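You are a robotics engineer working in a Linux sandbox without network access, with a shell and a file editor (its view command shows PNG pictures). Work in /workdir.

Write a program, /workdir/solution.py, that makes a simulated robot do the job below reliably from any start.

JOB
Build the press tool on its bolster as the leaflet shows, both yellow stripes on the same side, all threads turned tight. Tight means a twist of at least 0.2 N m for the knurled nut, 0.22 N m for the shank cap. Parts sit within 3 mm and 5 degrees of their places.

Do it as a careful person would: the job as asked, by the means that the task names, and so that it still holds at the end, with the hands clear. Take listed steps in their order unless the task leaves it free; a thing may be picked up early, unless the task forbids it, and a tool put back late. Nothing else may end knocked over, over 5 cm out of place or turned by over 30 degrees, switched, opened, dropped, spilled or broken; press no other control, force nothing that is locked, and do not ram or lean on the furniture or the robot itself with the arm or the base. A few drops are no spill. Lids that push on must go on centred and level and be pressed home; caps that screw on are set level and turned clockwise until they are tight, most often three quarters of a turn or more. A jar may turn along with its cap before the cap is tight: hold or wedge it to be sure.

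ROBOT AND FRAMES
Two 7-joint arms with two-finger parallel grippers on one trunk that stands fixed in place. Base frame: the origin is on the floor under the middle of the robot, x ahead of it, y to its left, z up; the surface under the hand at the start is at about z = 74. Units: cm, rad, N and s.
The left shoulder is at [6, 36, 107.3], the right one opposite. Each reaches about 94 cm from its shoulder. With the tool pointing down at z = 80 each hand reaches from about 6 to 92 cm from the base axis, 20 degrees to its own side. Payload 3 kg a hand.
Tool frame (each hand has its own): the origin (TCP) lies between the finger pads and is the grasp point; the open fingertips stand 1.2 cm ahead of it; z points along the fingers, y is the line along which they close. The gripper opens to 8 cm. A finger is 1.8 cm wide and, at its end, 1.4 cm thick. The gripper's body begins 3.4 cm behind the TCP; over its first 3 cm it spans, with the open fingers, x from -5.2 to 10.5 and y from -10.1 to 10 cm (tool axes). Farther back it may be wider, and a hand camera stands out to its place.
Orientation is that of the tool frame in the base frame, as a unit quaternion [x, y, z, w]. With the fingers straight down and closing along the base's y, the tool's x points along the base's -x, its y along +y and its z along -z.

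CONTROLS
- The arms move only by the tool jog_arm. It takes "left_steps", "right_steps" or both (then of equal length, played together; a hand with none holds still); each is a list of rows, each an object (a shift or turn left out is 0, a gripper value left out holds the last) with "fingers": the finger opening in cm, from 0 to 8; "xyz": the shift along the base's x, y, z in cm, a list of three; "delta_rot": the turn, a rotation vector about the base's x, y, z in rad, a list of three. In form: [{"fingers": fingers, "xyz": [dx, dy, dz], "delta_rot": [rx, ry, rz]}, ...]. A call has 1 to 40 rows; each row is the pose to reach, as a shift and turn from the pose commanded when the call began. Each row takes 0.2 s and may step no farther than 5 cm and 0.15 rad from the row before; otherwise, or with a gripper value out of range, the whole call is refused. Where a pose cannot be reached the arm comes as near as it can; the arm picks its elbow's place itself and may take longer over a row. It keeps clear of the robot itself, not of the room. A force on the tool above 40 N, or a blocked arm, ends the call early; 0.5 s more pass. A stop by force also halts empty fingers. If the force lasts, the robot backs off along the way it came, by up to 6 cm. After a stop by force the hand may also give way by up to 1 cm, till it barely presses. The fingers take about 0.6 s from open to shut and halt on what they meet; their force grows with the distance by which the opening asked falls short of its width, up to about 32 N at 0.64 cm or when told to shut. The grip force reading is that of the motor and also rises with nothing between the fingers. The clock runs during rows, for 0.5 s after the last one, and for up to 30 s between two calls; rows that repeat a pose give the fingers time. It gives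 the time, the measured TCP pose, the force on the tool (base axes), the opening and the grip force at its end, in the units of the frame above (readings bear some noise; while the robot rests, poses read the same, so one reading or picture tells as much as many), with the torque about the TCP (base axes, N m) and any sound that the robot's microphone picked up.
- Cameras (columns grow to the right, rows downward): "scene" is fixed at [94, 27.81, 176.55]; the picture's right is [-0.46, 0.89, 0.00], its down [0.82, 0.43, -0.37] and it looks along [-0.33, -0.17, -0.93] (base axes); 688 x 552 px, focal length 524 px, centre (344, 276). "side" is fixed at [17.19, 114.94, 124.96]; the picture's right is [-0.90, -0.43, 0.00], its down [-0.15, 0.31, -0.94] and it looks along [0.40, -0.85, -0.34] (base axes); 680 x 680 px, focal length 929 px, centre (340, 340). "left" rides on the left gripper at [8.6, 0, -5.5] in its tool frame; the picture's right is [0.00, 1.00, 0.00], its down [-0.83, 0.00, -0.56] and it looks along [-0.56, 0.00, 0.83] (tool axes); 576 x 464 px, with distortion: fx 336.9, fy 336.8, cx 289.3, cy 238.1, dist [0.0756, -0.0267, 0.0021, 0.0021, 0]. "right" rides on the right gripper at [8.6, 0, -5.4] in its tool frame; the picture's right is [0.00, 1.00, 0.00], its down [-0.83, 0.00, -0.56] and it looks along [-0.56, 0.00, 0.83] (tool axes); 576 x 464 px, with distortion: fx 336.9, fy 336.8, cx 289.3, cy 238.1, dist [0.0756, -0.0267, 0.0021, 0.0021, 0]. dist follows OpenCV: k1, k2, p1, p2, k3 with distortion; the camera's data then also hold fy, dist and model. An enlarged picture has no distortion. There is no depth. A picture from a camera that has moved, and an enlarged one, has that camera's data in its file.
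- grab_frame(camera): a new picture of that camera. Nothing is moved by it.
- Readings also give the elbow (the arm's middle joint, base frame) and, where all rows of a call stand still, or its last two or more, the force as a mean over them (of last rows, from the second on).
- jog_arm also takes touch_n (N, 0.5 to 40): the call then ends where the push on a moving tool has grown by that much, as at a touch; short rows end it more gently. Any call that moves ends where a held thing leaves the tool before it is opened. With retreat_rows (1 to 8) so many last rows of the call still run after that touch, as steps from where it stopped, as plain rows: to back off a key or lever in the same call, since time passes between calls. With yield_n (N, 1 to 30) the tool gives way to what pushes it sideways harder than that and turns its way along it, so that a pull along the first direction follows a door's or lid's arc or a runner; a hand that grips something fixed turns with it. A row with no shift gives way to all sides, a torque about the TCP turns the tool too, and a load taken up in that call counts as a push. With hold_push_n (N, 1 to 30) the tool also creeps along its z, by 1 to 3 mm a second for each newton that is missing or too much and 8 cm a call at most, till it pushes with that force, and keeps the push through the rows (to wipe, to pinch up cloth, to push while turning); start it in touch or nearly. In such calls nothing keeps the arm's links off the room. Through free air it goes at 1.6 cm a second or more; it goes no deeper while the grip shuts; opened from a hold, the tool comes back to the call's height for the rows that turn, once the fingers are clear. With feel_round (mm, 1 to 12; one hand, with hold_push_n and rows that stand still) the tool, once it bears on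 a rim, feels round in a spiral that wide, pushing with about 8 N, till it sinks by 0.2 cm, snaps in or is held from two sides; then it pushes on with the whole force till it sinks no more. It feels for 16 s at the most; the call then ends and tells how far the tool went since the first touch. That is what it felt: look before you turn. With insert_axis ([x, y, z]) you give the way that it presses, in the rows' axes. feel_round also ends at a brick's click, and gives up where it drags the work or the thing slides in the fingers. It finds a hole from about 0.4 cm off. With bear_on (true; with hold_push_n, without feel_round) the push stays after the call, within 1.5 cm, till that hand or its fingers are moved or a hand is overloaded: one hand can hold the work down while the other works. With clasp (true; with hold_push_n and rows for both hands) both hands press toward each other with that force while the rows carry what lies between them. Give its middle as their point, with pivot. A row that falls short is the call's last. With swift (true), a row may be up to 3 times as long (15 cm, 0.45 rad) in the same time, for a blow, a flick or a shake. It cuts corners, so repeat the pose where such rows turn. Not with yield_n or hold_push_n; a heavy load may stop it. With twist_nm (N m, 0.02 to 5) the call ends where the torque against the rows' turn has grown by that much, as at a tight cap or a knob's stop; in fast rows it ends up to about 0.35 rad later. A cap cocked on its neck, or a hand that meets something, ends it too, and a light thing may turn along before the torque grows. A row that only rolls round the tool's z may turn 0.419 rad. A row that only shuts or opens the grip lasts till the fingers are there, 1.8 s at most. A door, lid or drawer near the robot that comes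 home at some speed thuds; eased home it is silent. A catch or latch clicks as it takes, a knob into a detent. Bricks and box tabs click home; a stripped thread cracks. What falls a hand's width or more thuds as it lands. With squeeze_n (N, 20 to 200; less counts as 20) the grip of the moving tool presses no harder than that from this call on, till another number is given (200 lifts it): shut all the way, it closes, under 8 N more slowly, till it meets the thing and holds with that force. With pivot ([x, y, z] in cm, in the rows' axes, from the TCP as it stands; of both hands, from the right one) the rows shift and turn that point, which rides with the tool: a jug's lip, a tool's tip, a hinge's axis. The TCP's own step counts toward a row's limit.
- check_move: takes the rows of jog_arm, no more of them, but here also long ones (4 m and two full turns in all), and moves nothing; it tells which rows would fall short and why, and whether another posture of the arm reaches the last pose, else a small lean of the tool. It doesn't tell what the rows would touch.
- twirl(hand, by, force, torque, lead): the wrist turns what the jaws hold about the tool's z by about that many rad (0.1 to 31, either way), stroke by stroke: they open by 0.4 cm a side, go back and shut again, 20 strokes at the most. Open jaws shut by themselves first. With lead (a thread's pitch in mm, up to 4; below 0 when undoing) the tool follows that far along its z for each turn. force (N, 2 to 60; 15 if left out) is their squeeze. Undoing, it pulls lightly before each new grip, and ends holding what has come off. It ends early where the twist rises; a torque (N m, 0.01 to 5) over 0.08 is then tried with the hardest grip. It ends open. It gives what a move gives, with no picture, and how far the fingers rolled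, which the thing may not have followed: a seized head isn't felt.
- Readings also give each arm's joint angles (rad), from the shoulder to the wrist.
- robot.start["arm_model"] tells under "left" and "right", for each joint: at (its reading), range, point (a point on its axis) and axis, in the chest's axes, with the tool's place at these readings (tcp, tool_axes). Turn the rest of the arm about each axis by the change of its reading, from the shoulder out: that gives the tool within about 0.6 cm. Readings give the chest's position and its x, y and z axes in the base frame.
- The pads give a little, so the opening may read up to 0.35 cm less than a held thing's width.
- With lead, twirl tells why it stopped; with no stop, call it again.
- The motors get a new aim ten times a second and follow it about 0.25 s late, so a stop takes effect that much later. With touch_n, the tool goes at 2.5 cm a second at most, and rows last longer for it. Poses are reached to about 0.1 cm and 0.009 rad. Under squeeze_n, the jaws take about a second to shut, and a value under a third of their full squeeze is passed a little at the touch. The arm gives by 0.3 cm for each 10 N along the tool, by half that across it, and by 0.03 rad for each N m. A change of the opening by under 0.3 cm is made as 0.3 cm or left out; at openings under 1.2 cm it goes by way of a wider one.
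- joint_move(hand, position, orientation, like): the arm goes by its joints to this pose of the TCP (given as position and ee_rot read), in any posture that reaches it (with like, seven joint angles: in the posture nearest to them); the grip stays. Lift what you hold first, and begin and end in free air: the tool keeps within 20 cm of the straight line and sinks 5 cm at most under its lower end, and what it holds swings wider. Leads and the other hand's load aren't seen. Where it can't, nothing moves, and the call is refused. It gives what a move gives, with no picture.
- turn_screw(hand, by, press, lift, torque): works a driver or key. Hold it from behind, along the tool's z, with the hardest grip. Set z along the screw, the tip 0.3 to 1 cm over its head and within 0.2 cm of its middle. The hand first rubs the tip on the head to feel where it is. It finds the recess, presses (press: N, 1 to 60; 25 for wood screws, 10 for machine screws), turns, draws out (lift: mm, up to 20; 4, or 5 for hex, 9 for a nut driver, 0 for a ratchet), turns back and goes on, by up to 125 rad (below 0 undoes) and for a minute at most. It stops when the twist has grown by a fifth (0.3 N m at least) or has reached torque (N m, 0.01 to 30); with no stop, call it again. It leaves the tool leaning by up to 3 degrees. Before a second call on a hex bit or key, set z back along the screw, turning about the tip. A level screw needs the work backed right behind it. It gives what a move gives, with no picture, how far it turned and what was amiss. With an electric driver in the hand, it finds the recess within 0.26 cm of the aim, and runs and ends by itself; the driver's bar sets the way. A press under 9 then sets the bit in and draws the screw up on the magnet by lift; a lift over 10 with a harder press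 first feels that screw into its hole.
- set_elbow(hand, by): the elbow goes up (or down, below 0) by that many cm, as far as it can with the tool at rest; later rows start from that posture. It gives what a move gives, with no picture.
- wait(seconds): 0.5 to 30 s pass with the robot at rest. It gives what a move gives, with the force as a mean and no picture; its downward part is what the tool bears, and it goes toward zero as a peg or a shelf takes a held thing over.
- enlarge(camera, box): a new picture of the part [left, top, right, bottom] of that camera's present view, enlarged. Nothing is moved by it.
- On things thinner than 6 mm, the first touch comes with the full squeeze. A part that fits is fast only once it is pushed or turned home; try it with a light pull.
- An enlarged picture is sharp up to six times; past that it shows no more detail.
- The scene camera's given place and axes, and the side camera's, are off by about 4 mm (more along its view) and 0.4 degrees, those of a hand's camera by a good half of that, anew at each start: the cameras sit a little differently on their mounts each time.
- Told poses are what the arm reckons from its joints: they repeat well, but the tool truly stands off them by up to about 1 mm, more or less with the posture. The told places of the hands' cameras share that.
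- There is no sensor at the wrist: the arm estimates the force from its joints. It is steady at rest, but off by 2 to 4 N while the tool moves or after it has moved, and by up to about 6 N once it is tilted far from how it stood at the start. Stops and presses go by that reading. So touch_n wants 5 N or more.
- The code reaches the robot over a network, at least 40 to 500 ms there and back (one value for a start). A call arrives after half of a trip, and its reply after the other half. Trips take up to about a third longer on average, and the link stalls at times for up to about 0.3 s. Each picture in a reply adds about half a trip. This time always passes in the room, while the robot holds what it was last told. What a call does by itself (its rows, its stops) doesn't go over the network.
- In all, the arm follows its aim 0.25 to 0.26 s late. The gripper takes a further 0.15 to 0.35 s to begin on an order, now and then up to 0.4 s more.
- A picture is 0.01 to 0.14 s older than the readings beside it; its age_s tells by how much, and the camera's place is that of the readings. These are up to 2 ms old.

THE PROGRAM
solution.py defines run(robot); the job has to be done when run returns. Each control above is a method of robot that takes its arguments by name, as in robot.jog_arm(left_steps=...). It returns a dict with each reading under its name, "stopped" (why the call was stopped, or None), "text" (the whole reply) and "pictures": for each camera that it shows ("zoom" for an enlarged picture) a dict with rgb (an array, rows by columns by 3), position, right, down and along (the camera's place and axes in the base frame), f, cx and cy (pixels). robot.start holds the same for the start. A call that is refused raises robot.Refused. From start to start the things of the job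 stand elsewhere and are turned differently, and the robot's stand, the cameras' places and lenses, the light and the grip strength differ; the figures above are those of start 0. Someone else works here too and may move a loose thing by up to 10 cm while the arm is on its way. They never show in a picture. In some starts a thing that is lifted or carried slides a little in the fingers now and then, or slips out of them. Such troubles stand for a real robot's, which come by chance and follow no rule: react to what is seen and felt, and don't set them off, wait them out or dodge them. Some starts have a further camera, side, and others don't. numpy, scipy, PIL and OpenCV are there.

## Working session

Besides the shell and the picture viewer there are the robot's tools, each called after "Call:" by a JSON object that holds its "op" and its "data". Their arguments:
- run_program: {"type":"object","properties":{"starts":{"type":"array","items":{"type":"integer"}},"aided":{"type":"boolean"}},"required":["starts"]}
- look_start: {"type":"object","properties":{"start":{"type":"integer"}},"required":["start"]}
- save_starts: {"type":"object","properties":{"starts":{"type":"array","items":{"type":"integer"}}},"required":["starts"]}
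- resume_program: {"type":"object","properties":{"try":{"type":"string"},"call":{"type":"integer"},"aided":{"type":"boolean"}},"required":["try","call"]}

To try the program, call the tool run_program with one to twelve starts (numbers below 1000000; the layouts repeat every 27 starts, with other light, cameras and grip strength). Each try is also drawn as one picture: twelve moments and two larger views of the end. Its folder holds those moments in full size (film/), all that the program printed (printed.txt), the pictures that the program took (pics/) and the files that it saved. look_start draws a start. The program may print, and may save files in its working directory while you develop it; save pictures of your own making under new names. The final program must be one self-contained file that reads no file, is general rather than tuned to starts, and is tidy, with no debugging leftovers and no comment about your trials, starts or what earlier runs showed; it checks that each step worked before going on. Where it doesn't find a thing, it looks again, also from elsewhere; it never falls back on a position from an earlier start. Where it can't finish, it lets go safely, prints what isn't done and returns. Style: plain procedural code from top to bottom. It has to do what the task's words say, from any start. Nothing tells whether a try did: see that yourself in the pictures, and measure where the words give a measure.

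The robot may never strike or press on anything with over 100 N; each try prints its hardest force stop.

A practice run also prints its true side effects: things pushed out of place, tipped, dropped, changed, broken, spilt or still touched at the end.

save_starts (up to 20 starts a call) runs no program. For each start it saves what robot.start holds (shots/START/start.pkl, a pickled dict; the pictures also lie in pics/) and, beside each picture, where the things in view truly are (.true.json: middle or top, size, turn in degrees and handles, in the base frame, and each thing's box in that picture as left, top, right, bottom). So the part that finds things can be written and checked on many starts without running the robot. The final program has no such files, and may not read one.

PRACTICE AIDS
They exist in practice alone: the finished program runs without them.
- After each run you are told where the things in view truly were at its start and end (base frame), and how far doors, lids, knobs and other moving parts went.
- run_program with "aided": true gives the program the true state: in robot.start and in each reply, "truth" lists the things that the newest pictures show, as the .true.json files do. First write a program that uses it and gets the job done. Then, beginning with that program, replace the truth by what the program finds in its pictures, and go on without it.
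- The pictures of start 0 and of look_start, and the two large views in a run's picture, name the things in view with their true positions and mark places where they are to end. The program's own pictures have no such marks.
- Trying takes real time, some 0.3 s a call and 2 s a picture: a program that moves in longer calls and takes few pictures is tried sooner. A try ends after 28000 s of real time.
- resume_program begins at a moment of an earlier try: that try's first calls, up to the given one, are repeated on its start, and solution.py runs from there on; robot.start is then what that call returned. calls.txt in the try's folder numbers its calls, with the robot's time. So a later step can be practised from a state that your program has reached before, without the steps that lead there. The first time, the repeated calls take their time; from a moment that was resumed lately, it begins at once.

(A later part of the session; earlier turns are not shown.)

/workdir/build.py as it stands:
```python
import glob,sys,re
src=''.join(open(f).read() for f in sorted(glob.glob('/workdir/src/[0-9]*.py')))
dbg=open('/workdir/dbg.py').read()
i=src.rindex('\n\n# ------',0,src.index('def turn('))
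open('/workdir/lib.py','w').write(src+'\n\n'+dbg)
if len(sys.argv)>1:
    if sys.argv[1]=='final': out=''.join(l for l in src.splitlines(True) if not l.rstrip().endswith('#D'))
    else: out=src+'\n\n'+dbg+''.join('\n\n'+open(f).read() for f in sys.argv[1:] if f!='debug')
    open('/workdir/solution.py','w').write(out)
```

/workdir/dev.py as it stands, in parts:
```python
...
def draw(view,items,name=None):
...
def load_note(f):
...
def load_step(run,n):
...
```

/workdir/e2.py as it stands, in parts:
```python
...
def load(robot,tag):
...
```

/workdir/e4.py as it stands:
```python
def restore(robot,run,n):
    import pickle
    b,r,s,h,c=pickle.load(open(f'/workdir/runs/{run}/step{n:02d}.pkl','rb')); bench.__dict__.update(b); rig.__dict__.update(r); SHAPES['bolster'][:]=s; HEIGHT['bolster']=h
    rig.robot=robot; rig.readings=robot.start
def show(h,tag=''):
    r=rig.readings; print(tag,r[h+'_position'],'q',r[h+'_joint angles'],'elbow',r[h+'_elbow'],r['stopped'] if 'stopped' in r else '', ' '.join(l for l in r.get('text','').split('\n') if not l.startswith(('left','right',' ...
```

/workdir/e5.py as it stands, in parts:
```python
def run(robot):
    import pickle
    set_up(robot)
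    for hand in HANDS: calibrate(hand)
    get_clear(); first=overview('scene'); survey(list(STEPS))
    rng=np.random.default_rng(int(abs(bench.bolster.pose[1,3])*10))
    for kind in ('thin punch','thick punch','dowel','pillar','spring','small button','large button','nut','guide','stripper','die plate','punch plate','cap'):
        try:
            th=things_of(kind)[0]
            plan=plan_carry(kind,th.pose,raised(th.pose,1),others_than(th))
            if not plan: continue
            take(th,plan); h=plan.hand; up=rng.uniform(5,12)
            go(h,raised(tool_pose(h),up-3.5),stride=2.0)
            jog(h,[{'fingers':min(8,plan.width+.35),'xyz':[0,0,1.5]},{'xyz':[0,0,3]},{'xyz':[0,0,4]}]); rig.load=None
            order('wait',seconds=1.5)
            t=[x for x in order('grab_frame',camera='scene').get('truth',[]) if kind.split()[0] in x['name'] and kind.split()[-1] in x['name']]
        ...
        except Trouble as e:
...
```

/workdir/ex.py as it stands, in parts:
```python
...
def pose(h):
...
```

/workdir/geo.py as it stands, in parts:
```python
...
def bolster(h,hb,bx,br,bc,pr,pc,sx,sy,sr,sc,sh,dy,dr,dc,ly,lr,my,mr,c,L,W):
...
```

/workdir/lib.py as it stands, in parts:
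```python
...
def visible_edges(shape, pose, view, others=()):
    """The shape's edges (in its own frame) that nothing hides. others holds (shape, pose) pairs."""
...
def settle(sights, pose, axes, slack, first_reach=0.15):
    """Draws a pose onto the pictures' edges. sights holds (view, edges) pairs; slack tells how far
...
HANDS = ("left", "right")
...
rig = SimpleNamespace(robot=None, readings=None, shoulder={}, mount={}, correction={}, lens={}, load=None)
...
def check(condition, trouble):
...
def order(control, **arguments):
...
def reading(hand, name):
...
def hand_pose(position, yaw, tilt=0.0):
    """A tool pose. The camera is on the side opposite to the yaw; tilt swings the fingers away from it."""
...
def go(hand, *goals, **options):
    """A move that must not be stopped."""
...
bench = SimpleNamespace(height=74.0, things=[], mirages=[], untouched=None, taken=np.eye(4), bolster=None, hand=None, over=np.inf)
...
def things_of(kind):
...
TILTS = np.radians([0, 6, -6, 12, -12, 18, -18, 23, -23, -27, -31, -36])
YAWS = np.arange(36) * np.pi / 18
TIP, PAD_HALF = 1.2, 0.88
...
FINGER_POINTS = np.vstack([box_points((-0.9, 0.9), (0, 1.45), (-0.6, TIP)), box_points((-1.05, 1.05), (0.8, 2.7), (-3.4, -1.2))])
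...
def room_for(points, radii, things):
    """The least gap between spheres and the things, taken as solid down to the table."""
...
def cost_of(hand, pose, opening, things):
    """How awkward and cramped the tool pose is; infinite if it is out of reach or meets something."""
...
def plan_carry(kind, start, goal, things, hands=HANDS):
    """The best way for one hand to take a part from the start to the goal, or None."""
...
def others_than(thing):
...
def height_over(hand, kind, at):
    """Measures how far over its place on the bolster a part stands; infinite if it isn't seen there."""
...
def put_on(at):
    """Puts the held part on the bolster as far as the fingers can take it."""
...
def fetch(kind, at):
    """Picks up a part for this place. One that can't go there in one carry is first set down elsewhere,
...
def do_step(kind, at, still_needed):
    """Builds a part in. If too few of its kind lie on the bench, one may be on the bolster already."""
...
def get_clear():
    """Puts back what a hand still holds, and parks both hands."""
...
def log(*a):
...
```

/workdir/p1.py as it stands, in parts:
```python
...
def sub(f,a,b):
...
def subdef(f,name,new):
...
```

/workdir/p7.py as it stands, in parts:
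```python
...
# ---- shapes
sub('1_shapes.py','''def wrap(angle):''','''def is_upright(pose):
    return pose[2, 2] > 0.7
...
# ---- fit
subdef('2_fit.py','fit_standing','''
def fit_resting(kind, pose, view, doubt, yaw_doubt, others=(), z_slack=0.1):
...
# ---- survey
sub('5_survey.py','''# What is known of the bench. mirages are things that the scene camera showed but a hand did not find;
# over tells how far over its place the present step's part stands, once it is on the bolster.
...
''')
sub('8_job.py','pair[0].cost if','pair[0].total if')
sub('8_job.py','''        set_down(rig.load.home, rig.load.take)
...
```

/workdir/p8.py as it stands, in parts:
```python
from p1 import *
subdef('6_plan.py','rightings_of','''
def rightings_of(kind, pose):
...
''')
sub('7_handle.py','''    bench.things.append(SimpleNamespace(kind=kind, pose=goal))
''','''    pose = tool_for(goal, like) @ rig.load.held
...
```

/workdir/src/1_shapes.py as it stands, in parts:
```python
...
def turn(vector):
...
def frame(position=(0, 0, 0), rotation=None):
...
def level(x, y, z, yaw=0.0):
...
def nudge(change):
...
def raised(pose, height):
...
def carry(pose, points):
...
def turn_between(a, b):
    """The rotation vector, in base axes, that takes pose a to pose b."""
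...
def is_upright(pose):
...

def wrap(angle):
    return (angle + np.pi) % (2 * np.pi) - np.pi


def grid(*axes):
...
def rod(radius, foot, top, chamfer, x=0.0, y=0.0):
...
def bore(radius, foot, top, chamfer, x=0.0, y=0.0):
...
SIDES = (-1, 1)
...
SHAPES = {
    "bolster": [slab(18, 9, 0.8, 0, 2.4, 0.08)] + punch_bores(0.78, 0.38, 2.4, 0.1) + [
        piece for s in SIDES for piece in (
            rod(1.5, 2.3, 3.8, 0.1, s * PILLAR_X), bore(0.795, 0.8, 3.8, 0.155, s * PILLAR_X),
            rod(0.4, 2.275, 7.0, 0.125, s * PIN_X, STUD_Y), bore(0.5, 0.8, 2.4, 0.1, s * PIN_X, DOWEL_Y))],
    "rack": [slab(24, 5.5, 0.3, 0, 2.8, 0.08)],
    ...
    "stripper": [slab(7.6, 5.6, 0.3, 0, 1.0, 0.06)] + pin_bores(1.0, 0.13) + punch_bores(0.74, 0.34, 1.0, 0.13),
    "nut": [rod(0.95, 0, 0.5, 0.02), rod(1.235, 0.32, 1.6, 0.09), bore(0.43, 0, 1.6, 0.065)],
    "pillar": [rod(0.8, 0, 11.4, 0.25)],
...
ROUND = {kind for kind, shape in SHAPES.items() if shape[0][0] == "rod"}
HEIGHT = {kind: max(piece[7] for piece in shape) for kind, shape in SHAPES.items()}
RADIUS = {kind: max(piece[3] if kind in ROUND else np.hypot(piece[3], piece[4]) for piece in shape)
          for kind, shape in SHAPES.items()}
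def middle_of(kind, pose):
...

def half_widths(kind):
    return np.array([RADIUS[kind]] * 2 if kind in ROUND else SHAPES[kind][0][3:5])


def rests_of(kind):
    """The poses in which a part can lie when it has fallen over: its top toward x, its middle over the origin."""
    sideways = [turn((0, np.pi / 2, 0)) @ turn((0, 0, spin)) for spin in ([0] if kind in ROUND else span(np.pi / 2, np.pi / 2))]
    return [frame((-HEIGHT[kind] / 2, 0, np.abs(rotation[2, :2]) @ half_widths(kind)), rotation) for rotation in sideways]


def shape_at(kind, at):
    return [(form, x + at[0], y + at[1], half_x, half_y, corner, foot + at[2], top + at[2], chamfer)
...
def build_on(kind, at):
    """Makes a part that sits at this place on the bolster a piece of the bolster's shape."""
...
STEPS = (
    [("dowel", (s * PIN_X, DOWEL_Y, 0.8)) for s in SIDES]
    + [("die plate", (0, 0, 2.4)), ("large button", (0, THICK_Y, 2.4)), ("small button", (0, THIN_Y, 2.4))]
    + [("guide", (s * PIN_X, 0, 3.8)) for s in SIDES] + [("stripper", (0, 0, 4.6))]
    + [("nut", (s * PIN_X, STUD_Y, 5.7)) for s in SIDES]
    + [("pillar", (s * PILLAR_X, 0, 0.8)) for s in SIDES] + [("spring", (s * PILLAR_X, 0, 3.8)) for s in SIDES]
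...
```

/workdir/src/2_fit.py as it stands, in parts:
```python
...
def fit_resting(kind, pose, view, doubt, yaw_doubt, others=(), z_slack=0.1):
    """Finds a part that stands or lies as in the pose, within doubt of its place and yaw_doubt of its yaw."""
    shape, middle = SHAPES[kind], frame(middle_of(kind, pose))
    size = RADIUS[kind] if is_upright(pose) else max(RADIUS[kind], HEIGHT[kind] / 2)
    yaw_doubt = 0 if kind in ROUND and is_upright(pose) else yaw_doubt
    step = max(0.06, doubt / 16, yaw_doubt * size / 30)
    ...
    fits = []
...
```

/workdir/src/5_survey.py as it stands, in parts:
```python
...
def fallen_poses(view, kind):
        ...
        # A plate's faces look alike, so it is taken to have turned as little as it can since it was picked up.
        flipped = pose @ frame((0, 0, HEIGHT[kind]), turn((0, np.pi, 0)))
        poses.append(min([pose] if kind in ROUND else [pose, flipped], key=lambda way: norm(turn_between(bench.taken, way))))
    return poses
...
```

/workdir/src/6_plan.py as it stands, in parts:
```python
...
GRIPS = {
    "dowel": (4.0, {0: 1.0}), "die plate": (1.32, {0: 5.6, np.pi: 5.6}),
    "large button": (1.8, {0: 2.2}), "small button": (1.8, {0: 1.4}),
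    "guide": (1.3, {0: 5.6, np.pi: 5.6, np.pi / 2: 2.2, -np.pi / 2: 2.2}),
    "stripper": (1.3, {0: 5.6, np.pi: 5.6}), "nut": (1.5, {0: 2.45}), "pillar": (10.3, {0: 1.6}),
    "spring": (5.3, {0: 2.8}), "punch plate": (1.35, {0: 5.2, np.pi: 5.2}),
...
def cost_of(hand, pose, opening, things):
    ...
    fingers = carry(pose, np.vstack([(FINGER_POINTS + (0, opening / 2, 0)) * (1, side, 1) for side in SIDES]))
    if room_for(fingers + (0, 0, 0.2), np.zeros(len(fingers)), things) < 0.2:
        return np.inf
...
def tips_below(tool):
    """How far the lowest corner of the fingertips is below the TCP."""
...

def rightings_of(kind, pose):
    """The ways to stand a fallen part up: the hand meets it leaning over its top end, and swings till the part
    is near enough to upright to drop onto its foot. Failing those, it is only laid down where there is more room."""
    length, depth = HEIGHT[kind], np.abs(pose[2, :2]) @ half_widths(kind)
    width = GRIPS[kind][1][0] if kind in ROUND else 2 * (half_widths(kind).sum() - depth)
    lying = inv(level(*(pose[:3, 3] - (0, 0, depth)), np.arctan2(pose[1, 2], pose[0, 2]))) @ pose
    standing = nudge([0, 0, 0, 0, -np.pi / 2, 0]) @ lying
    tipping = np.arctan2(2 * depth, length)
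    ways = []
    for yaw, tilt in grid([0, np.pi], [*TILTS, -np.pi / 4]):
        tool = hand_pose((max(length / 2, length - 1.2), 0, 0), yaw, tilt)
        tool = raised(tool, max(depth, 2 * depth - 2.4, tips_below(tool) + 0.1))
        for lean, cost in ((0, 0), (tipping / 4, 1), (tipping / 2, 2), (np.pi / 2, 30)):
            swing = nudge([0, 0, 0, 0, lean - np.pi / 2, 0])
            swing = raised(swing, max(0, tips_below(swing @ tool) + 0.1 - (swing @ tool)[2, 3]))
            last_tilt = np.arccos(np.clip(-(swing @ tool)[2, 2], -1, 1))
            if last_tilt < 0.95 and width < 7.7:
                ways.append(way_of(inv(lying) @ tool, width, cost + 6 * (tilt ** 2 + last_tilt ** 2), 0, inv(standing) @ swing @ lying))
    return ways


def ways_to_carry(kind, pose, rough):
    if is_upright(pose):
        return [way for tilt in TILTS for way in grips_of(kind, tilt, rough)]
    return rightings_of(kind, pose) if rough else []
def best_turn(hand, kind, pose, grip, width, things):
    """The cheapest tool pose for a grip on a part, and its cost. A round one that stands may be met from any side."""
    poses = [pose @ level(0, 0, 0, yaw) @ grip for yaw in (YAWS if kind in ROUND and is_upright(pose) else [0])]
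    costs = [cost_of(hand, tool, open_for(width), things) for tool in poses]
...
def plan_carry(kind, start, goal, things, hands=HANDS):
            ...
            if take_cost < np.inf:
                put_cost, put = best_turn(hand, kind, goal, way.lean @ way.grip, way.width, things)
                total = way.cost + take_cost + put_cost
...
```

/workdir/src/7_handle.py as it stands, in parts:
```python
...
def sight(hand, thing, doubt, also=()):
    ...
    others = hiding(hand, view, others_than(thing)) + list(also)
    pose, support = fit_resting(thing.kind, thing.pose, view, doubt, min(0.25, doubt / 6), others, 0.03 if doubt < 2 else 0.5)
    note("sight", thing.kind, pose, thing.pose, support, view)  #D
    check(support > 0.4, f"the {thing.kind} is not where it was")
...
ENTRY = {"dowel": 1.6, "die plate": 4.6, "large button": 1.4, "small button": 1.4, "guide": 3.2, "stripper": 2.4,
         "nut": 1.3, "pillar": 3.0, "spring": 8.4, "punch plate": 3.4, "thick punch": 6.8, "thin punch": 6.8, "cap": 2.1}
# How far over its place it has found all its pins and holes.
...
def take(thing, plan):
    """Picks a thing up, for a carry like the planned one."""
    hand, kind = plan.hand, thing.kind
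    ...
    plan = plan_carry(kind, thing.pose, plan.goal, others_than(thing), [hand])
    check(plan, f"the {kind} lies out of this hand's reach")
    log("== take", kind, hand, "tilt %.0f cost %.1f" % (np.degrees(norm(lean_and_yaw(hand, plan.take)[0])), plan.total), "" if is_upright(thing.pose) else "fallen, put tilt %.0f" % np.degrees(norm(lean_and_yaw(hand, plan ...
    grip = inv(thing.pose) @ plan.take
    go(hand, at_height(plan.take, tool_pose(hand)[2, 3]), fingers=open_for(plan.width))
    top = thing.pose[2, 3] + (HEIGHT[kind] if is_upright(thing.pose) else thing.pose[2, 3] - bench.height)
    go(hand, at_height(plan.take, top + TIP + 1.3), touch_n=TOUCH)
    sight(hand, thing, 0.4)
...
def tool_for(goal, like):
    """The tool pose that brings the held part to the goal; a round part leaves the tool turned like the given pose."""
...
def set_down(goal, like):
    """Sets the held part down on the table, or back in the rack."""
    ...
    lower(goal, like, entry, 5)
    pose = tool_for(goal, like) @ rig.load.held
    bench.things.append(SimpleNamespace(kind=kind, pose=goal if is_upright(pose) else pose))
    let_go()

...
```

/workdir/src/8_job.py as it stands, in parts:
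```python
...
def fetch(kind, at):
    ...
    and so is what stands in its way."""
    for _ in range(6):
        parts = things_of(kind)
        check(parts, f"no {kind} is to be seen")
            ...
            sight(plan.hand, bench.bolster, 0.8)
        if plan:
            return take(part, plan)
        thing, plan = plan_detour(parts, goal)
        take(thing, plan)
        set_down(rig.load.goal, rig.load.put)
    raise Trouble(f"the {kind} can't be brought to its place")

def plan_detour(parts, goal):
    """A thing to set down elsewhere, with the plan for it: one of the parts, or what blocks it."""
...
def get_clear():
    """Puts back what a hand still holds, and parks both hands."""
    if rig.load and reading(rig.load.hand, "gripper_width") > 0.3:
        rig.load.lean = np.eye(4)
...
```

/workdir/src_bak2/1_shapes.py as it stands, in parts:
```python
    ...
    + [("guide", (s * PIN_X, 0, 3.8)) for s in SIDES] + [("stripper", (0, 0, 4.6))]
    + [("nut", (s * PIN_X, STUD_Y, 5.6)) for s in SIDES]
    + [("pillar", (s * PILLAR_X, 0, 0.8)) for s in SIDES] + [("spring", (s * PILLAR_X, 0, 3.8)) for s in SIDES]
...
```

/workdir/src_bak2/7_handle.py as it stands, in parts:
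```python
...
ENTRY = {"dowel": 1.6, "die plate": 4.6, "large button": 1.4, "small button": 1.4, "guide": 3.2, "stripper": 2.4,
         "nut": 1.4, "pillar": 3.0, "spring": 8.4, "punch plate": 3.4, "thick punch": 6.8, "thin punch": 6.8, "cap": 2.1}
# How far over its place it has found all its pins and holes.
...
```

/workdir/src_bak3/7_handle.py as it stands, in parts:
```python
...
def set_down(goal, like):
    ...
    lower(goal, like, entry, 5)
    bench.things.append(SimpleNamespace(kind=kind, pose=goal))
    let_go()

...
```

```bash
cd /workdir && python3 mont.py v/a.jpg 4 0.7 runs/042_start110/n0{60,61,63,66,67,68,70,73}.jpg; grep "confirm nut" runs/042_start110/log.txt; cat > t_a.py <<'EOF'
from dev import *
load_step('042_start120',3)
bench.things=[t for t in bench.things if t.kind!='large button']
kind,at=STEPS[3]; pose=bench.bolster.pose@level(*at)
for hand in HANDS:
  for tilt in TILTS[:3]:
    touch = hand_pose((0, 0, HEIGHT[kind]), 0, tilt) @ frame((-PAD_HALF * np.sign(tilt), 0, -TIP))
    print(hand,'%.2f'%tilt,' '.join('%.0f'%min(99,cost_of(hand,pose@level(0,0,0,y)@touch,0,bench.things)) for y in YAWS))
    print(hand,'only bolster',' '.join('%.0f'%min(99,cost_of(hand,pose@level(0,0,0,y)@touch,0,[bench.bolster])) for y in YAWS))
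print(len(SHAPES['bolster']))
EOF
python3 t_a.py
```

```text
   confirm nut [ 81.2 -40.6]  ['0.81']
   confirm nut [ 56.3 -33.7]  ['0.83']
   confirm nut [82.2 38.6]  ['0.41']
   confirm nut [ 55.6 -33. ]  ['0.81']
   confirm nut [ 80.6 -39.9]  ['0.78']
   confirm nut [ 55.6 -33. ]  ['0.82']
   confirm nut [ 83.8 -41.9]  ['0.68']
   confirm nut [ 98.5 -54. ]  ['0.19']
   confirm nut [ 98.4 -54. ]  ['0.22']
   confirm nut [ 46.8 -62.3]  ['0.14']
   confirm nut [ 60.3 -21.8] fallen ['0.31']
   confirm nut [ 60.2 -25.2] fallen ['0.36']
   confirm nut [67.6  7.9] fallen ['0.44']
   confirm nut [83.5 -6.8]  ['0.18']
   confirm nut [96.2 35.5]  ['0.17']
   confirm nut [83.7 63.7]  ['0.14']
   confirm nut [88.9 67.2]  ['0.10']
   confirm nut [83.8  5.8]  ['0.12']
   confirm nut [ 96.  -33.3]  ['0.12']
   confirm nut [ 99.5 -16.4]  ['0.11']
   confirm nut [ 84.4 -21.9]  ['0.10']
   confirm nut [ 98.4 -54. ]  ['0.20']
   confirm nut [ 72.5 -21.5]  ['0.11']
   confirm nut [ 60.2 -19.7] fallen ['0.32']
   confirm nut [ 60.3 -23.7] fallen ['0.36']
   confirm nut [67.6  8.4] fallen ['0.43']
   confirm nut [83.6 -9.7]  ['0.20']
   confirm nut [83.5 -6.7]  ['0.17']
   confirm nut [83.8 63.4]  ['0.12']
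   confirm nut [104.8  25.3]  ['0.13']
   confirm nut [ 84.2 -30.2]  ['0.09']
   confirm nut [84.2  6.1]  ['0.13']
   confirm nut [ 96.7 -61.5]  ['0.12']
   confirm nut [ 79.4 -36.4]  ['0.11']
left 0.00 99 99 99 99 99 99 99 99 99 99 99 99 99 99 99 99 99 99 99 99 99 99 99 99 99 99 99 99 99 99 99 99 99 99 99 99
left only bolster 99 99 99 99 99 99 99 99 99 99 99 99 99 99 99 99 99 99 99 99 99 99 99 99 99 99 99 99 99 99 99 99 99 99 99 99
left 0.10 99 99 99 99 99 99 99 99 99 99 99 99 99 99 99 99 99 99 99 99 99 99 99 99 99 99 99 99 99 99 99 99 99 99 99 99
left only bolster 99 99 99 99 99 99 99 99 99 99 99 99 99 99 99 99 99 99 99 99 99 99 99 99 99 99 99 99 99 99 99 99 99 99 99 99
left -0.10 99 99 99 99 99 99 99 99 99 99 99 99 99 99 99 99 99 99 99 99 99 99 99 99 99 99 99 99 99 99 99 99 99 99 99 99
left only bolster 99 99 99 99 99 99 99 99 99 99 99 99 99 99 99 99 99 99 99 99 99 99 99 99 99 99 99 99 99 99 99 99 99 99 99 99
right 0.00 99 99 99 99 99 99 99 99 99 99 99 99 99 99 99 99 99 99 99 99 99 99 99 99 99 99 99 99 99 99 99 99 99 99 99 99
right only bolster 99 99 99 99 99 99 99 99 99 99 99 99 99 99 99 99 99 99 99 99 99 99 99 99 99 99 99 99 99 99 99 99 99 99 99 99
right 0.10 99 99 99 99 99 99 99 99 99 99 99 99 99 99 99 99 99 99 99 99 99 99 99 99 99 99 99 99 99 99 99 99 99 99 99 99
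right only bolster 99 99 99 99 99 99 99 99 99 99 99 99 99 99 99 99 99 99 99 99 99 99 99 99 99 99 99 99 99 99 99 99 99 99 99 99
right -0.10 99 99 99 99 99 99 99 99 99 99 99 99 99 99 99 99 99 99 99 99 99 99 99 99 99 99 99 99 99 99 99 99 99 99 99 99
right only bolster 99 99 99 99 99 99 99 99 99 99 99 99 99 99 99 99 99 99 99 99 99 99 99 99 99 99 99 99 99 99 99 99 99 99 99 99
20
```

View /workdir/v/a.jpg

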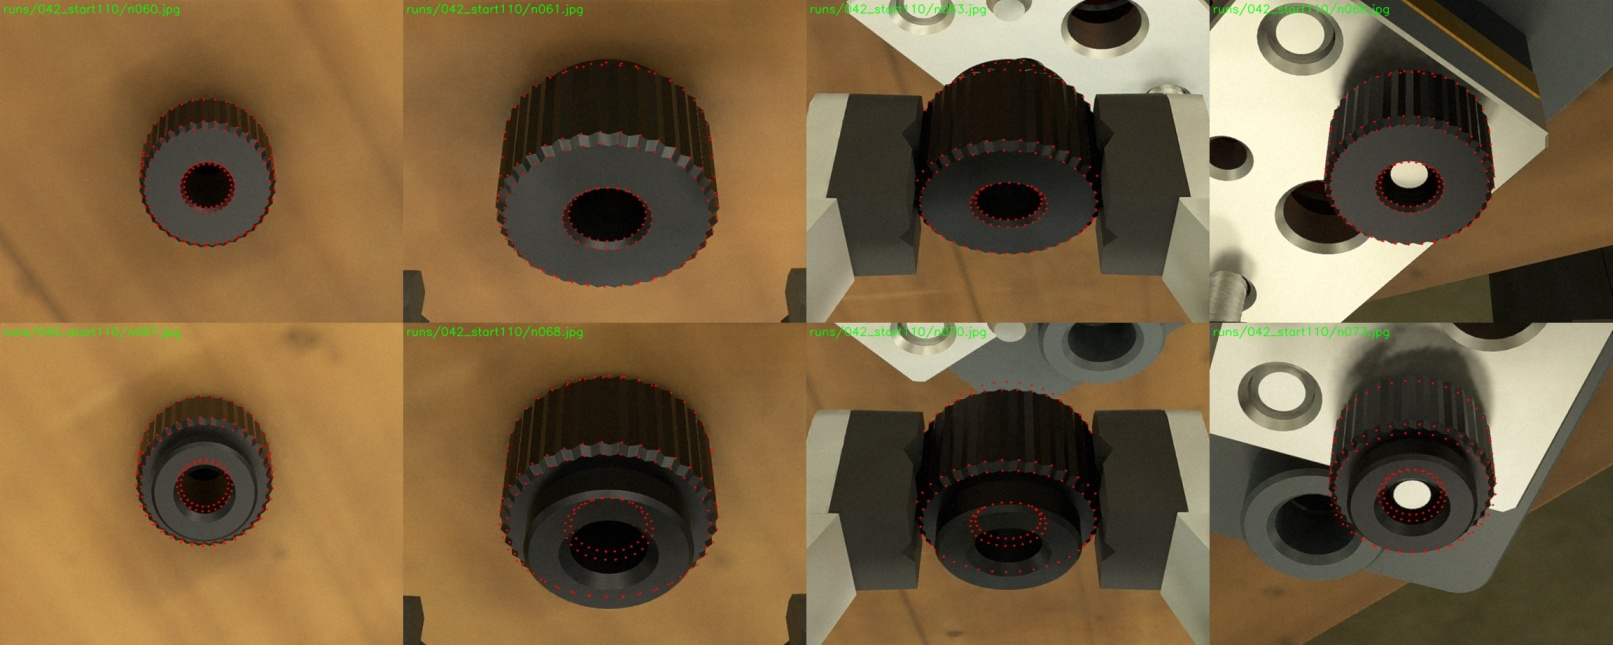

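```bash
cd /workdir && cat > t_a.py <<'EOF'
from dev import *
load_step('042_start120',3)
kind,at=STEPS[3]; pose=bench.bolster.pose@level(*at)
touch = hand_pose((0, 0, HEIGHT[kind]), 0, 0) @ frame((0, 0, -TIP))
for y in YAWS[::4]:
    T=pose@level(0,0,0,y)@touch
    f=carry(T, np.vstack([FINGER_POINTS * (1, side, 1) for side in SIDES]))
    print('%.17f'%room_for(f+(0,0,.2),np.zeros(len(f)),[bench.bolster]),end=' ')
print()
# nut geometry
from scipy.optimize import minimize
notes=[(load_note('runs/042_start110/n%03d.pkl'%n),f) for n,f in ((60,0),(61,0),(66,0),(67,1),(68,1),(73,1))]+[(load_note('runs/037_start31/n%03d.pkl'%n),0) for n in (11,12,14)]
FL=frame((0,0,1.6),turn((0,np.pi,0)))
def score(shape,show=False):
    out=[]
    for d,f in notes:
        P=d.pose@FL if f else d.pose
        if f: P=raised(P,d.before[2,3]-d.pose[2,3])
        for reach in (.15,.06):
            P,q=settle([(d.view,visible_edges(shape,P,d.view))],P,frame(P[:3,3]),np.array([1,1,.1,.003,.003,1e-5 if abs(P[2,2])>.5 else .1]),reach)
        out.append(q)
        if show: draw(d.view,[(shape,P)],'v/nut%d.jpg'%len(out))
    return np.array(out)
print(score(SHAPES['nut']))
for col in (.32,.4,.45,.5):
  for ch in (.08,.14,.2):
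    sh=[rod(0.95,0,col+.2,.08),rod(1.235,col,1.6,.09),bore(.43,0.6,1.6,.065),bore(.43,0,1.0,ch)]
    s=score(sh); print(col,ch,s,s.mean().round(3))
EOF
python3 t_a.py
```

```text
0.19999999999998597 0.19999999999998597 -0.22623891902506271 -0.18448754744312870 0.19999999999998597 0.19999999999998597 -0.18448754744311868 -0.22623891902505583 0.19999999999998597 
[0.853 0.712 0.781 0.703 0.33  0.649 0.586 0.433 0.815]
0.32 0.08 [0.804 0.693 0.739 0.658 0.31  0.491 0.535 0.382 0.833] 0.605
0.32 0.14 [0.815 0.699 0.76  0.66  0.338 0.521 0.511 0.43  0.822] 0.617
0.32 0.2 [0.808 0.715 0.771 0.581 0.312 0.443 0.499 0.426 0.839] 0.599
0.4 0.08 [0.743 0.65  0.697 0.617 0.296 0.547 0.455 0.344 0.759] 0.568
0.4 0.14 [0.754 0.659 0.714 0.714 0.301 0.624 0.462 0.35  0.749] 0.592
0.4 0.2 [0.747 0.675 0.726 0.541 0.274 0.522 0.467 0.507 0.763] 0.58
0.45 0.08 [0.743 0.65  0.683 0.551 0.302 0.505 0.407 0.304 0.754] 0.544
0.45 0.14 [0.754 0.659 0.7   0.662 0.343 0.578 0.371 0.313 0.744] 0.569
0.45 0.2 [0.747 0.675 0.711 0.462 0.315 0.504 0.365 0.297 0.758] 0.537
0.5 0.08 [0.747 0.653 0.672 0.547 0.3   0.477 0.392 0.311 0.749] 0.539
0.5 0.14 [0.755 0.664 0.687 0.619 0.329 0.535 0.394 0.326 0.742] 0.561
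0.5 0.2 [0.748 0.679 0.699 0.49  0.316 0.443 0.4   0.425 0.753] 0.55
```

```bash
cd /workdir && cat > t_a.py <<'EOF'
from dev import *
notes=[(load_note('runs/042_start110/n%03d.pkl'%n),f) for n,f in ((60,0),(61,0),(66,0),(67,1),(68,1),(73,1))]+[(load_note('runs/037_start31/n%03d.pkl'%n),0) for n in (11,12,14)]
def score(shape,H,show=False):
    out=[];zs=[]
    for i,(d,f) in enumerate(notes):
        P=d.pose@frame((0,0,1.6-H))
        if f: P=raised(d.pose,d.before[2,3]-d.pose[2,3]-.1*(i==5))@frame((0,0,H),turn((0,np.pi,0)))
        for reach in (.2,.1,.06):
            P,q=settle([(d.view,visible_edges(shape,P,d.view))],P,frame(P[:3,3]),np.array([1,1,.1,.003,.003,1e-5 if abs(P[2,2])>.5 else .1]),reach)
        out.append(q); zs.append(P[2,3]-H*f)
        if show: draw(d.view,[(shape,P)],'v/nut%d.jpg'%len(out))
    if show: print(np.array(zs))
    return np.array(out)
def mk(p):
    H,col,r,c1,c2,c3,R,rb=p
    return [rod(r,0,col+.3,c1),rod(R,col,H,c2),bore(rb,0.6,H,.065),bore(rb,0,1.0,c3)]
p=np.array([1.7,.42,.95,.08,.09,.15,1.235,.43]); best=score(mk(p),p[0]).mean()
for st in (.04,.02,.01):
    for i in range(8):
        for sg in (1,-1):
            while True:
                q=p.copy(); q[i]+=sg*st
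                if i==0: q[1]+=sg*st
                s=score(mk(q),q[0]).mean()
                if s>best+.001: best,p=s,q
                else: break
    print(p,best,flush=True)
print(score(mk(p),p[0],True))
EOF
python3 t_a.py; python3 mont.py v/a.jpg 5 0.6 v/nut[1-9].jpg
```

```text
[1.7   0.38  0.99  0.08  0.09  0.11  1.235 0.43 ] 0.7047919748298647
[1.7   0.38  0.97  0.08  0.09  0.13  1.235 0.43 ] 0.7491438787453526
[1.71  0.39  0.97  0.07  0.09  0.13  1.245 0.43 ] 0.7752416359170018
[73.754 73.89  79.442 73.682 73.875 79.472 75.261 75.271 73.913]
[0.802 0.735 0.74  0.845 0.722 0.749 0.79  0.709 0.885]
```

View /workdir/v/a.jpg

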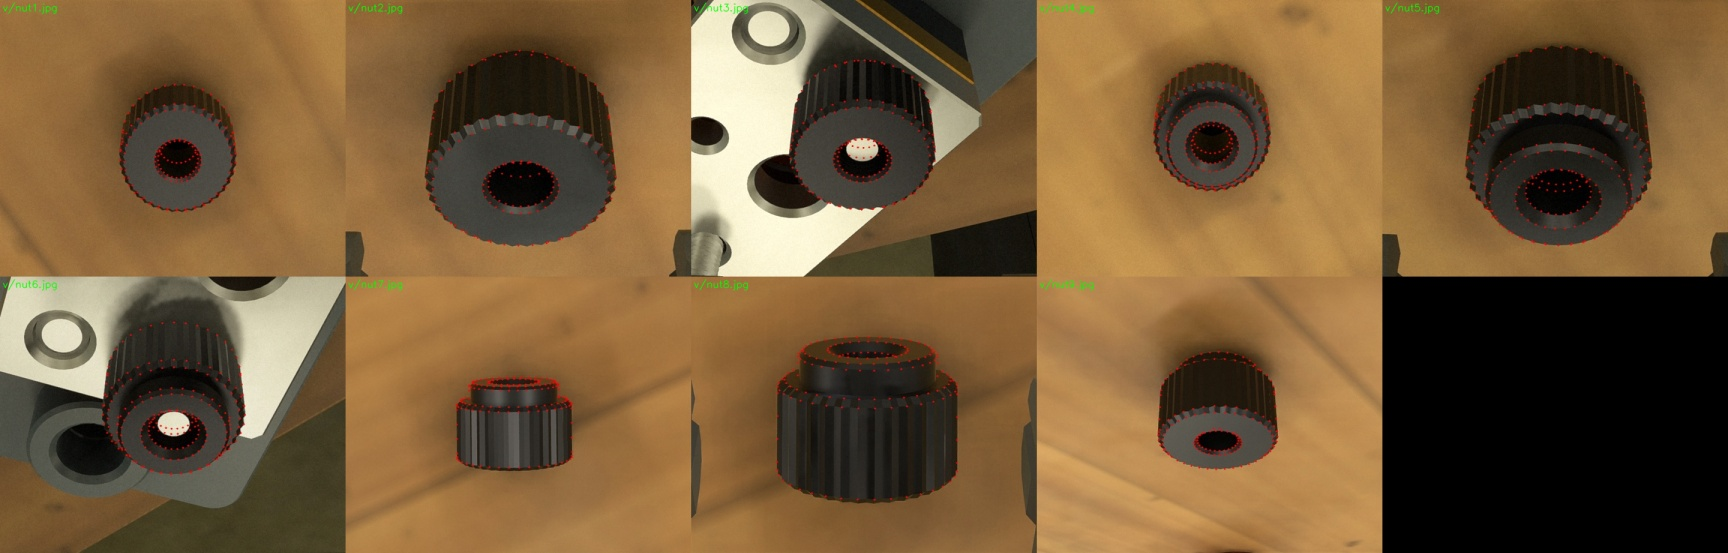

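```bash
cd /workdir && cat > p9.py <<'EOF'
from p1 import *
sub('1_shapes.py','"nut": [rod(0.95, 0, 0.5, 0.02), rod(1.235, 0.32, 1.6, 0.09), bore(0.43, 0, 1.6, 0.065)],','"nut": [rod(0.96, 0, 0.6, 0.07), rod(1.235, 0.39, 1.7, 0.09), bore(0.43, 0, 1.7, 0.065)],')
sub('1_shapes.py','STUD_Y, 5.7))','STUD_Y, 5.6))')
sub('6_plan.py','"nut": (1.5, {0: 2.45})','"nut": (1.6, {0: 2.45})')
sub('7_handle.py','"nut": 1.3, "pillar": 3.0','"nut": 1.4, "pillar": 3.0')
subdef('1_shapes.py','half_widths','''
def flipped(kind, pose):
    return pose @ frame((0, 0, HEIGHT[kind]), turn((0, np.pi, 0)))


def extents_of(kind, rotation):
    """How far a part reaches from its middle along the three axes, when it is turned so by quarter turns."""
    halves = [RADIUS[kind]] * 2 if kind in ROUND else SHAPES[kind][0][3:5]
    return np.abs(rotation) @ (*halves, HEIGHT[kind] / 2)
''')
subdef('1_shapes.py','rests_of','''
def rests_of(kind):
    """The poses in which a part can lie when it has fallen over, with its middle over the origin."""
    spins = [0] if kind in ROUND else [0, np.pi / 2, -np.pi / 2]
    rotations = [turn((0, np.pi / 2, 0)) @ turn((0, 0, spin)) for spin in spins] + [turn((0, np.pi, 0))] * (kind == "nut")
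    return [frame((0, 0, extents_of(kind, rotation)[2]), rotation) @ frame((0, 0, -HEIGHT[kind] / 2)) for rotation in rotations]
''')
sub('1_shapes.py','''def wrap(angle):''','''def is_sideways(pose):
    return abs(pose[2, 2]) < 0.7


def wrap(angle):''')
sub('2_fit.py','size = RADIUS[kind] if is_upright(pose) else max(RADIUS[kind], HEIGHT[kind] / 2)','size = max(RADIUS[kind], HEIGHT[kind] / 2 * is_sideways(pose))')
sub('2_fit.py','0 if kind in ROUND and is_upright(pose) else yaw_doubt','0 if kind in ROUND and not is_sideways(pose) else yaw_doubt')
sub('5_survey.py','''        flipped = pose @ frame((0, 0, HEIGHT[kind]), turn((0, np.pi, 0)))
        poses.append(min([pose] if kind in ROUND else [pose, flipped], key=lambda way: norm(turn_between(bench.taken, way))))''',
'''        ways = [pose] if kind in ROUND else [pose, flipped(kind, pose)]
        poses.append(min(ways, key=lambda way: norm(turn_between(bench.taken, way))))''')
sub('6_plan.py','fingers + (0, 0, 0.2), np.zeros','fingers + (0, 0, 0.25), np.zeros')
subdef('6_plan.py','way_of','''
def way_of(grip, width, cost, skew=0.0, rest=np.eye(4), lean=np.eye(4)):
    """A way to carry a part. grip is the tool's pose in the part's frame, width what the fingers meet, and skew the
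    angle by which they turn the part as they close. rest is the pose against its goal in which the part ends up,
    and lean the pose against that one in which it is let go."""
    return SimpleNamespace(grip=grip, width=width, cost=cost, skew=skew, rest=rest, lean=lean)
''')
subdef('6_plan.py','rightings_of','''
def rightings_of(kind, pose):
    """The ways to tip a fallen part a quarter turn toward upright: the hand meets it leaning over one end, and swings
    till it is near enough to drop onto the other. Failing those, it is only laid down where there is more room."""
    toward = pose[:2, 2 if is_sideways(pose) else 0]
    heading = turn((0, 0, np.arctan2(toward[1], toward[0])))
    half_length, half_width, depth = extents_of(kind, heading.T @ pose[:3, :3])
    width = GRIPS[kind][1][0] if kind in ROUND else 2 * half_width
    lying = frame((half_length, 0, depth)) @ inv(frame(middle_of(kind, pose), heading)) @ pose
    tipping = np.arctan2(depth, half_length)
    ways = []
    for angle, short, cost in ((np.pi / 2, 0, 0), (np.pi / 2, tipping / 4, 1), (np.pi / 2, tipping / 2, 2), (0, 0, 30)):
        end = nudge([0, 0, 0, 0, -angle, 0]) @ lying
        rest = np.eye(4) if is_upright(end) else frame((0, 0, end[2, 3]), end[:3, :3])
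        for yaw, tilt in grid([0, np.pi], [*TILTS, *np.radians([-41, -46, -50, 27])]):
            tool = hand_pose((max(half_length, 2 * half_length - 1.2), 0, 0), yaw, tilt)
            tool = raised(tool, max(depth, 2 * depth - 2.4, tips_below(tool) + 0.1))
            swing = nudge([0, 0, 0, 0, short - angle, 0])
            swing = raised(swing, max(0, tips_below(swing @ tool) + 0.1 - (swing @ tool)[2, 3]))
            last_tilt = np.arccos(np.clip(-(swing @ tool)[2, 2], -1, 1))
            if last_tilt < 0.95 and width < 7.7:
                ways.append(way_of(inv(lying) @ tool, width, cost + 6 * (tilt ** 2 + last_tilt ** 2), 0, rest, inv(end) @ swing @ lying))
    return ways
''')
sub('6_plan.py','(YAWS if kind in ROUND and is_upright(pose) else [0])','(YAWS if kind in ROUND and not is_sideways(pose) else [0])')
sub('6_plan.py','goal, way.lean @ way.grip, way.width','goal, way.rest @ way.lean @ way.grip, way.width')
sub('7_handle.py','''    pose = tool_for(goal, like) @ rig.load.held
    bench.things.append(SimpleNamespace(kind=kind, pose=goal if is_upright(pose) else pose))
''','''    bench.things.append(SimpleNamespace(kind=kind, pose=goal))
''')
sub('7_handle.py','''    top = thing.pose[2, 3] + (HEIGHT[kind] if is_upright(thing.pose) else thing.pose[2, 3] - bench.height)
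''','''    middle = middle_of(kind, thing.pose)[2]
    top = middle + (middle - bench.height if is_sideways(thing.pose) else HEIGHT[kind] / 2)
''')
sub('7_handle.py','''    pose, support = fit_resting(thing.kind, thing.pose, view, doubt, min(0.25, doubt / 6), others, 0.03 if doubt < 2 else 0.5)
''','''    ways = [thing.pose] + [flipped(thing.kind, thing.pose)] * (thing.kind == "nut" and doubt > 1)
    fits = [fit_resting(thing.kind, way, view, doubt, min(0.25, doubt / 6), others, 0.03 if doubt < 2 else 0.5) for way in ways]
    pose, support = max(fits, key=lambda fit: fit[1])
    log("   ways", [round(fit[1], 2) for fit in fits]) if len(fits) > 1 else None  #D
''')
sub('7_handle.py','''    """Picks a thing up, for a carry like the planned one."""''','''    """Picks a thing up, for a carry like the planned one. Leaves it if, seen closely, it allows no such carry."""''')
sub('7_handle.py','''    check(plan, f"the {kind} lies out of this hand's reach")
''','''    if not plan:
        return
''')
sub('8_job.py','''        if plan:
            return take(part, plan)
        thing, plan = plan_detour(parts, goal)
        take(thing, plan)
        set_down(rig.load.goal, rig.load.put)
''','''        take(*((part, plan) if plan else plan_detour(parts, goal)))
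        if rig.load and plan:
            return
        if rig.load:
            set_down(rig.load.put @ inv(rig.load.lean @ rig.load.grip), rig.load.put)
''')
sub('8_job.py','    for _ in range(6):\n','    for _ in range(10):\n')
sub('8_job.py','''    if rig.load and reading(''','''    order("wait", seconds=1)
    if rig.load and reading(''')
EOF
python3 p9.py && python3 build.py && cat > t_a.py <<'EOF'
from dev import *
import glob,re
for run in sorted(glob.glob('runs/042_*'))+['runs/037_start31']:
    L=[int(m.group(1)) for m in re.finditer(r'\[(\d+)\] sight nut.*\n(?===|\[|!)',open(run+'/log.txt').read())]
    out=[]
    for n in L:
        d=load_note(run+'/n%03d.pkl'%n); P=d.before
        out.append('%.2f/%.2f'%tuple(fit_resting('nut',w,d.view,1.6,.25,(),.03)[1] for w in (P,flipped('nut',P))))
    print(run,*out,flush=True)
EOF
python3 t_a.py
```

```text
runs/042_start109 0.85/0.41 0.84/0.43 0.04/0.06 0.82/0.42
runs/042_start110 0.84/0.37 0.86/0.32 0.58/0.76
runs/042_start114 0.85/0.40 0.88/0.40
runs/042_start115 0.81/0.40 0.79/0.41
runs/042_start116
runs/042_start117 0.85/0.42 0.83/0.37
runs/042_start118 0.84/0.29 0.84/0.31
runs/042_start120
runs/042_start121 0.87/0.38 0.81/0.39
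runs/042_start122 0.89/0.41 0.86/0.35
runs/042_start126 0.87/0.36 0.83/0.34
runs/042_start127 0.85/0.40 0.84/0.45
runs/037_start31 0.74/0.38 0.89/0.27
```

```bash
cd /workdir; cat > t_a.py <<'EOF'
from dev import *
import time
tl=lambda T:int(round(np.degrees(np.arcsin(-T[2,0]))))
for dx,dy,dyaw in ((0,0,0),(.06,-.06,.3),(.1,0,0),(.2,0,1),(0,.2,-1),(-.1,-.1,0),(.3,.3,0)):
    load_step('042_start116',6); g=things_of('guide')[0]; g.pose=level(91.83+dx,25.47+dy,73.97,np.radians(132.8+dyaw)); t0=time.time()
    goal=bench.bolster.pose@level(*STEPS[6][1]); out=[]
    try:
      for k in range(6):
        p=plan_carry('guide',g.pose,goal,others_than(g))
        if p: out.append('go %.0f'%p.total); break
        th,p=plan_detour([g],goal); out.append('%s %s%d skew %.2f w %.1f (%.0f)'%(th.kind,p.hand[0],tl(p.take),p.skew,p.width,p.total)); th.pose=p.goal
    except Trouble as e: out.append(str(e))
    print(dx,dy,dyaw,out,'%.0fs'%(time.time()-t0),flush=True)
EOF
python3 t_a.py > /tmp/a.txt & cat > t_b.py <<'EOF'
from dev import *
import time
tl=lambda T:int(round(np.degrees(np.arcsin(-T[2,0]))))
for run in ('042_start110','042_start109','042_start114','042_start115','042_start117','042_start118','042_start121','042_start122'):
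    load_step(run,8)
    g=things_of('nut')[0]; g.pose=flipped('nut',g.pose); goal=bench.bolster.pose@level(*STEPS[8][1]); out=[]; t0=time.time()
    try:
      for k in range(6):
        p=plan_carry('nut',g.pose,goal,others_than(g))
        if p: out.append('go %.0f'%p.total); break
        th,p=plan_detour([g],goal); end=p.put@inv(p.lean@p.grip); out.append('%s %s%d>%d up %.1f z %.2f rel %.2f (%.0f)'%(th.kind,p.hand[0],tl(p.take),tl(p.put),end[2,2],end[2,3]-bench.height,(p.put@inv(p.grip))[2,3]-end[2,3],p.total)); th.pose=end
    except Trouble as e: out.append(str(e))
    print(run,out,'%.0fs'%(time.time()-t0),flush=True)
EOF
python3 t_b.py; wait; cat /tmp/a.txt
```

```text
042_start110 ['nut r-46>27 up -0.0 z 1.23 rel 0.45 (8)', 'nut l23>-39 up 1.0 z 0.00 rel 0.69 (6)', 'go 0'] 16s
042_start109 ['nut r-46>27 up -0.0 z 1.23 rel 0.45 (8)', 'nut r-36>26 up 1.0 z 0.00 rel 0.65 (6)', 'go 0'] 16s
042_start114 ['nut r-46>27 up -0.0 z 1.23 rel 0.45 (8)', 'nut r-36>26 up 1.0 z 0.00 rel 0.65 (6)', 'go 0'] 15s
042_start115 ['nut l27>-46 up -0.0 z 1.23 rel 0.45 (8)', 'nut l18>-44 up 1.0 z 0.00 rel 0.69 (8)', 'go 3'] 16s
042_start117 ['nut l-46>27 up -0.0 z 1.23 rel 0.45 (8)', 'nut l-36>26 up 1.0 z 0.00 rel 0.65 (6)', 'go 0'] 18s
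042_start118 ['nut r-46>27 up -0.0 z 1.23 rel 0.45 (8)', 'nut l23>-39 up 1.0 z 0.00 rel 0.69 (6)', 'go 1'] 15s
042_start121 ['nut l-46>27 up -0.0 z 1.23 rel 0.45 (8)', 'nut r23>-39 up 1.0 z 0.00 rel 0.69 (6)', 'go 0'] 8s
042_start122 ['nut r-46>27 up -0.0 z 1.23 rel 0.45 (8)', 'nut l23>-39 up 1.0 z 0.00 rel 0.69 (6)', 'go 0'] 12s
0 0 0 ['pillar l0 skew 0.00 w 1.6 (0)', 'guide l-31 skew -0.44 w 3.3 (17)', 'go 0'] 10s
0.06 -0.06 0.3 ['pillar l0 skew 0.00 w 1.6 (0)', 'guide l-31 skew -0.44 w 3.3 (18)', 'go 0'] 9s
0.1 0 0 ['guide l-36 skew -0.44 w 3.3 (20)', 'go 0'] 4s
0.2 0 1 ['pillar l0 skew 0.00 w 1.6 (0)', 'guide l-31 skew -0.44 w 3.3 (18)', 'go 0'] 9s
0 0.2 -1 ['guide l-36 skew -0.44 w 3.3 (19)', 'go 0'] 4s
-0.1 -0.1 0 ['guide l-31 skew -0.44 w 3.3 (19)', 'go 0'] 4s
0.3 0.3 0 ['pillar l0 skew 0.00 w 1.6 (0)', 'guide l-31 skew -0.44 w 3.3 (17)', 'go 0'] 11s
```

```bash
cd /workdir && cat > e7.py <<'EOF'
def run(robot):
    restore(robot,'042_start110',9)
    do_step(*STEPS[9],1); get_clear()
EOF
python3 build.py e4.py e7.py
```

```text
(no output)
```

Call:
{"op": "resume_program", "data": {"try": "042_start110", "call": 491, "aided": true}}

```text
start 110: the program crashed; ended at 722 s after 6 calls; force stops 0; side effects: none; picture: runs/043_start110/film.png
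truly, at the start (base frame, cm): die set bolster middle [54.3, 0.5, 77.5], turned 122.0 degrees; guide pillar middle [81.6, 32.4, 80.5], turned -88.0 degrees; dowel pin middle [81.9, 23.6, 77.1], turned -88.0 degrees; strip guide middle [67.2, 7.4, 74.4], turned 26.0 degrees; urethane spring middle [80.4, 0.7, 76.5], turned 62.0 degrees; guide pillar middle [81.8, 27.9, 80.5], turned -88.0 degrees; dowel pin middle [82.1, 20.0, 77.1], turned -88.0 degrees; strip guide middle [72.7, 37.7, 74.4], turned 33.0 degrees; urethane spring middle [50.2, -24.7, 76.5], turned -44.0 degrees; die plate middle [69.1, 16.7, 74.7], turned 109.0 degrees; stripper plate middle [59.1, -21.6, 74.5], turned 65.0 degrees; punch plate middle [78.1, -13.2, 75.4], turned -57.0 degrees; small die button middle [64.3, 38.6, 74.7], turned -28.0 degrees; thin punch middle [82.2, 16.5, 78.7], turned -88.0 degrees; large die button middle [81.7, 39.3, 74.7], turned -155.0 degrees; thick punch middle [82.4, 12.5, 78.7], turned -88.0 degrees
truly, at the end (base frame, cm): die set bolster middle [54.3, 0.4, 77.5], turned 121.0 degrees; guide pillar middle [81.6, 32.5, 80.5], turned -88.0 degrees; dowel pin middle [57.1, -1.0, 77.1], turned -102.0 degrees; strip guide middle [55.7, -1.9, 78.2], turned 122.0 degrees; urethane spring middle [80.4, 0.7, 76.5], turned 62.0 degrees; guide pillar middle [81.8, 28.0, 80.5], turned -88.0 degrees; dowel pin middle [54.2, 3.6, 77.1], turned 171.0 degrees; strip guide middle [52.9, 2.7, 78.2], turned 122.0 degrees; urethane spring middle [50.2, -24.7, 76.5], turned -44.0 degrees; die plate middle [54.3, 0.4, 77.1], turned 122.0 degrees; stripper plate middle [54.3, 0.4, 79.1], turned 122.0 degrees; punch plate middle [78.1, -13.2, 75.4], turned -57.0 degrees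; small die button middle [55.3, 1.1, 77.1], turned -51.0 degrees; thin punch middle [82.2, 16.5, 78.7], turned -88.0 degrees; large die button middle [53.5, 0.0, 77.1], turned -164.0 degrees; thick punch middle [82.4, 12.5, 78.7], turned -88.0 degrees
Traceback (most recent call last):
  File "solution.py", line 1487, in run
    do_step(*STEPS[9],1); get_clear()
    ~~~~~~~^^^^^^^^^^^^^
  File "solution.py", line 1407, in do_step
    fetch(kind, at)
    ~~~~~^^^^^^^^^^
  File "solution.py", line 1345, in fetch
    check(parts, f"no {kind} is to be seen")
    ~~~~~^^^^^^^^^^^^^^^^^^^^^^^^^^^^^^^^^^^
  File "solution.py", line 424, in check
    raise Trouble(trouble)
<run_path>.Trouble: no nut is to be seen
```

```bash
cd /workdir && cat > e7.py <<'EOF'
def run(robot):
    restore(robot,'042_start110',8)
    bench.things=[t for t in bench.things if not (t.kind=='nut' and t.pose[0,3]<70)]; build_on(*STEPS[8]); bench.hand='right'
    bench.bolster=things_of('bolster')[0]
    fetch(*STEPS[9]); put_on(STEPS[9][1]); print(height_over('right',*STEPS[9])); get_clear()
EOF
python3 build.py e4.py e7.py
```

```text
(no output)
```

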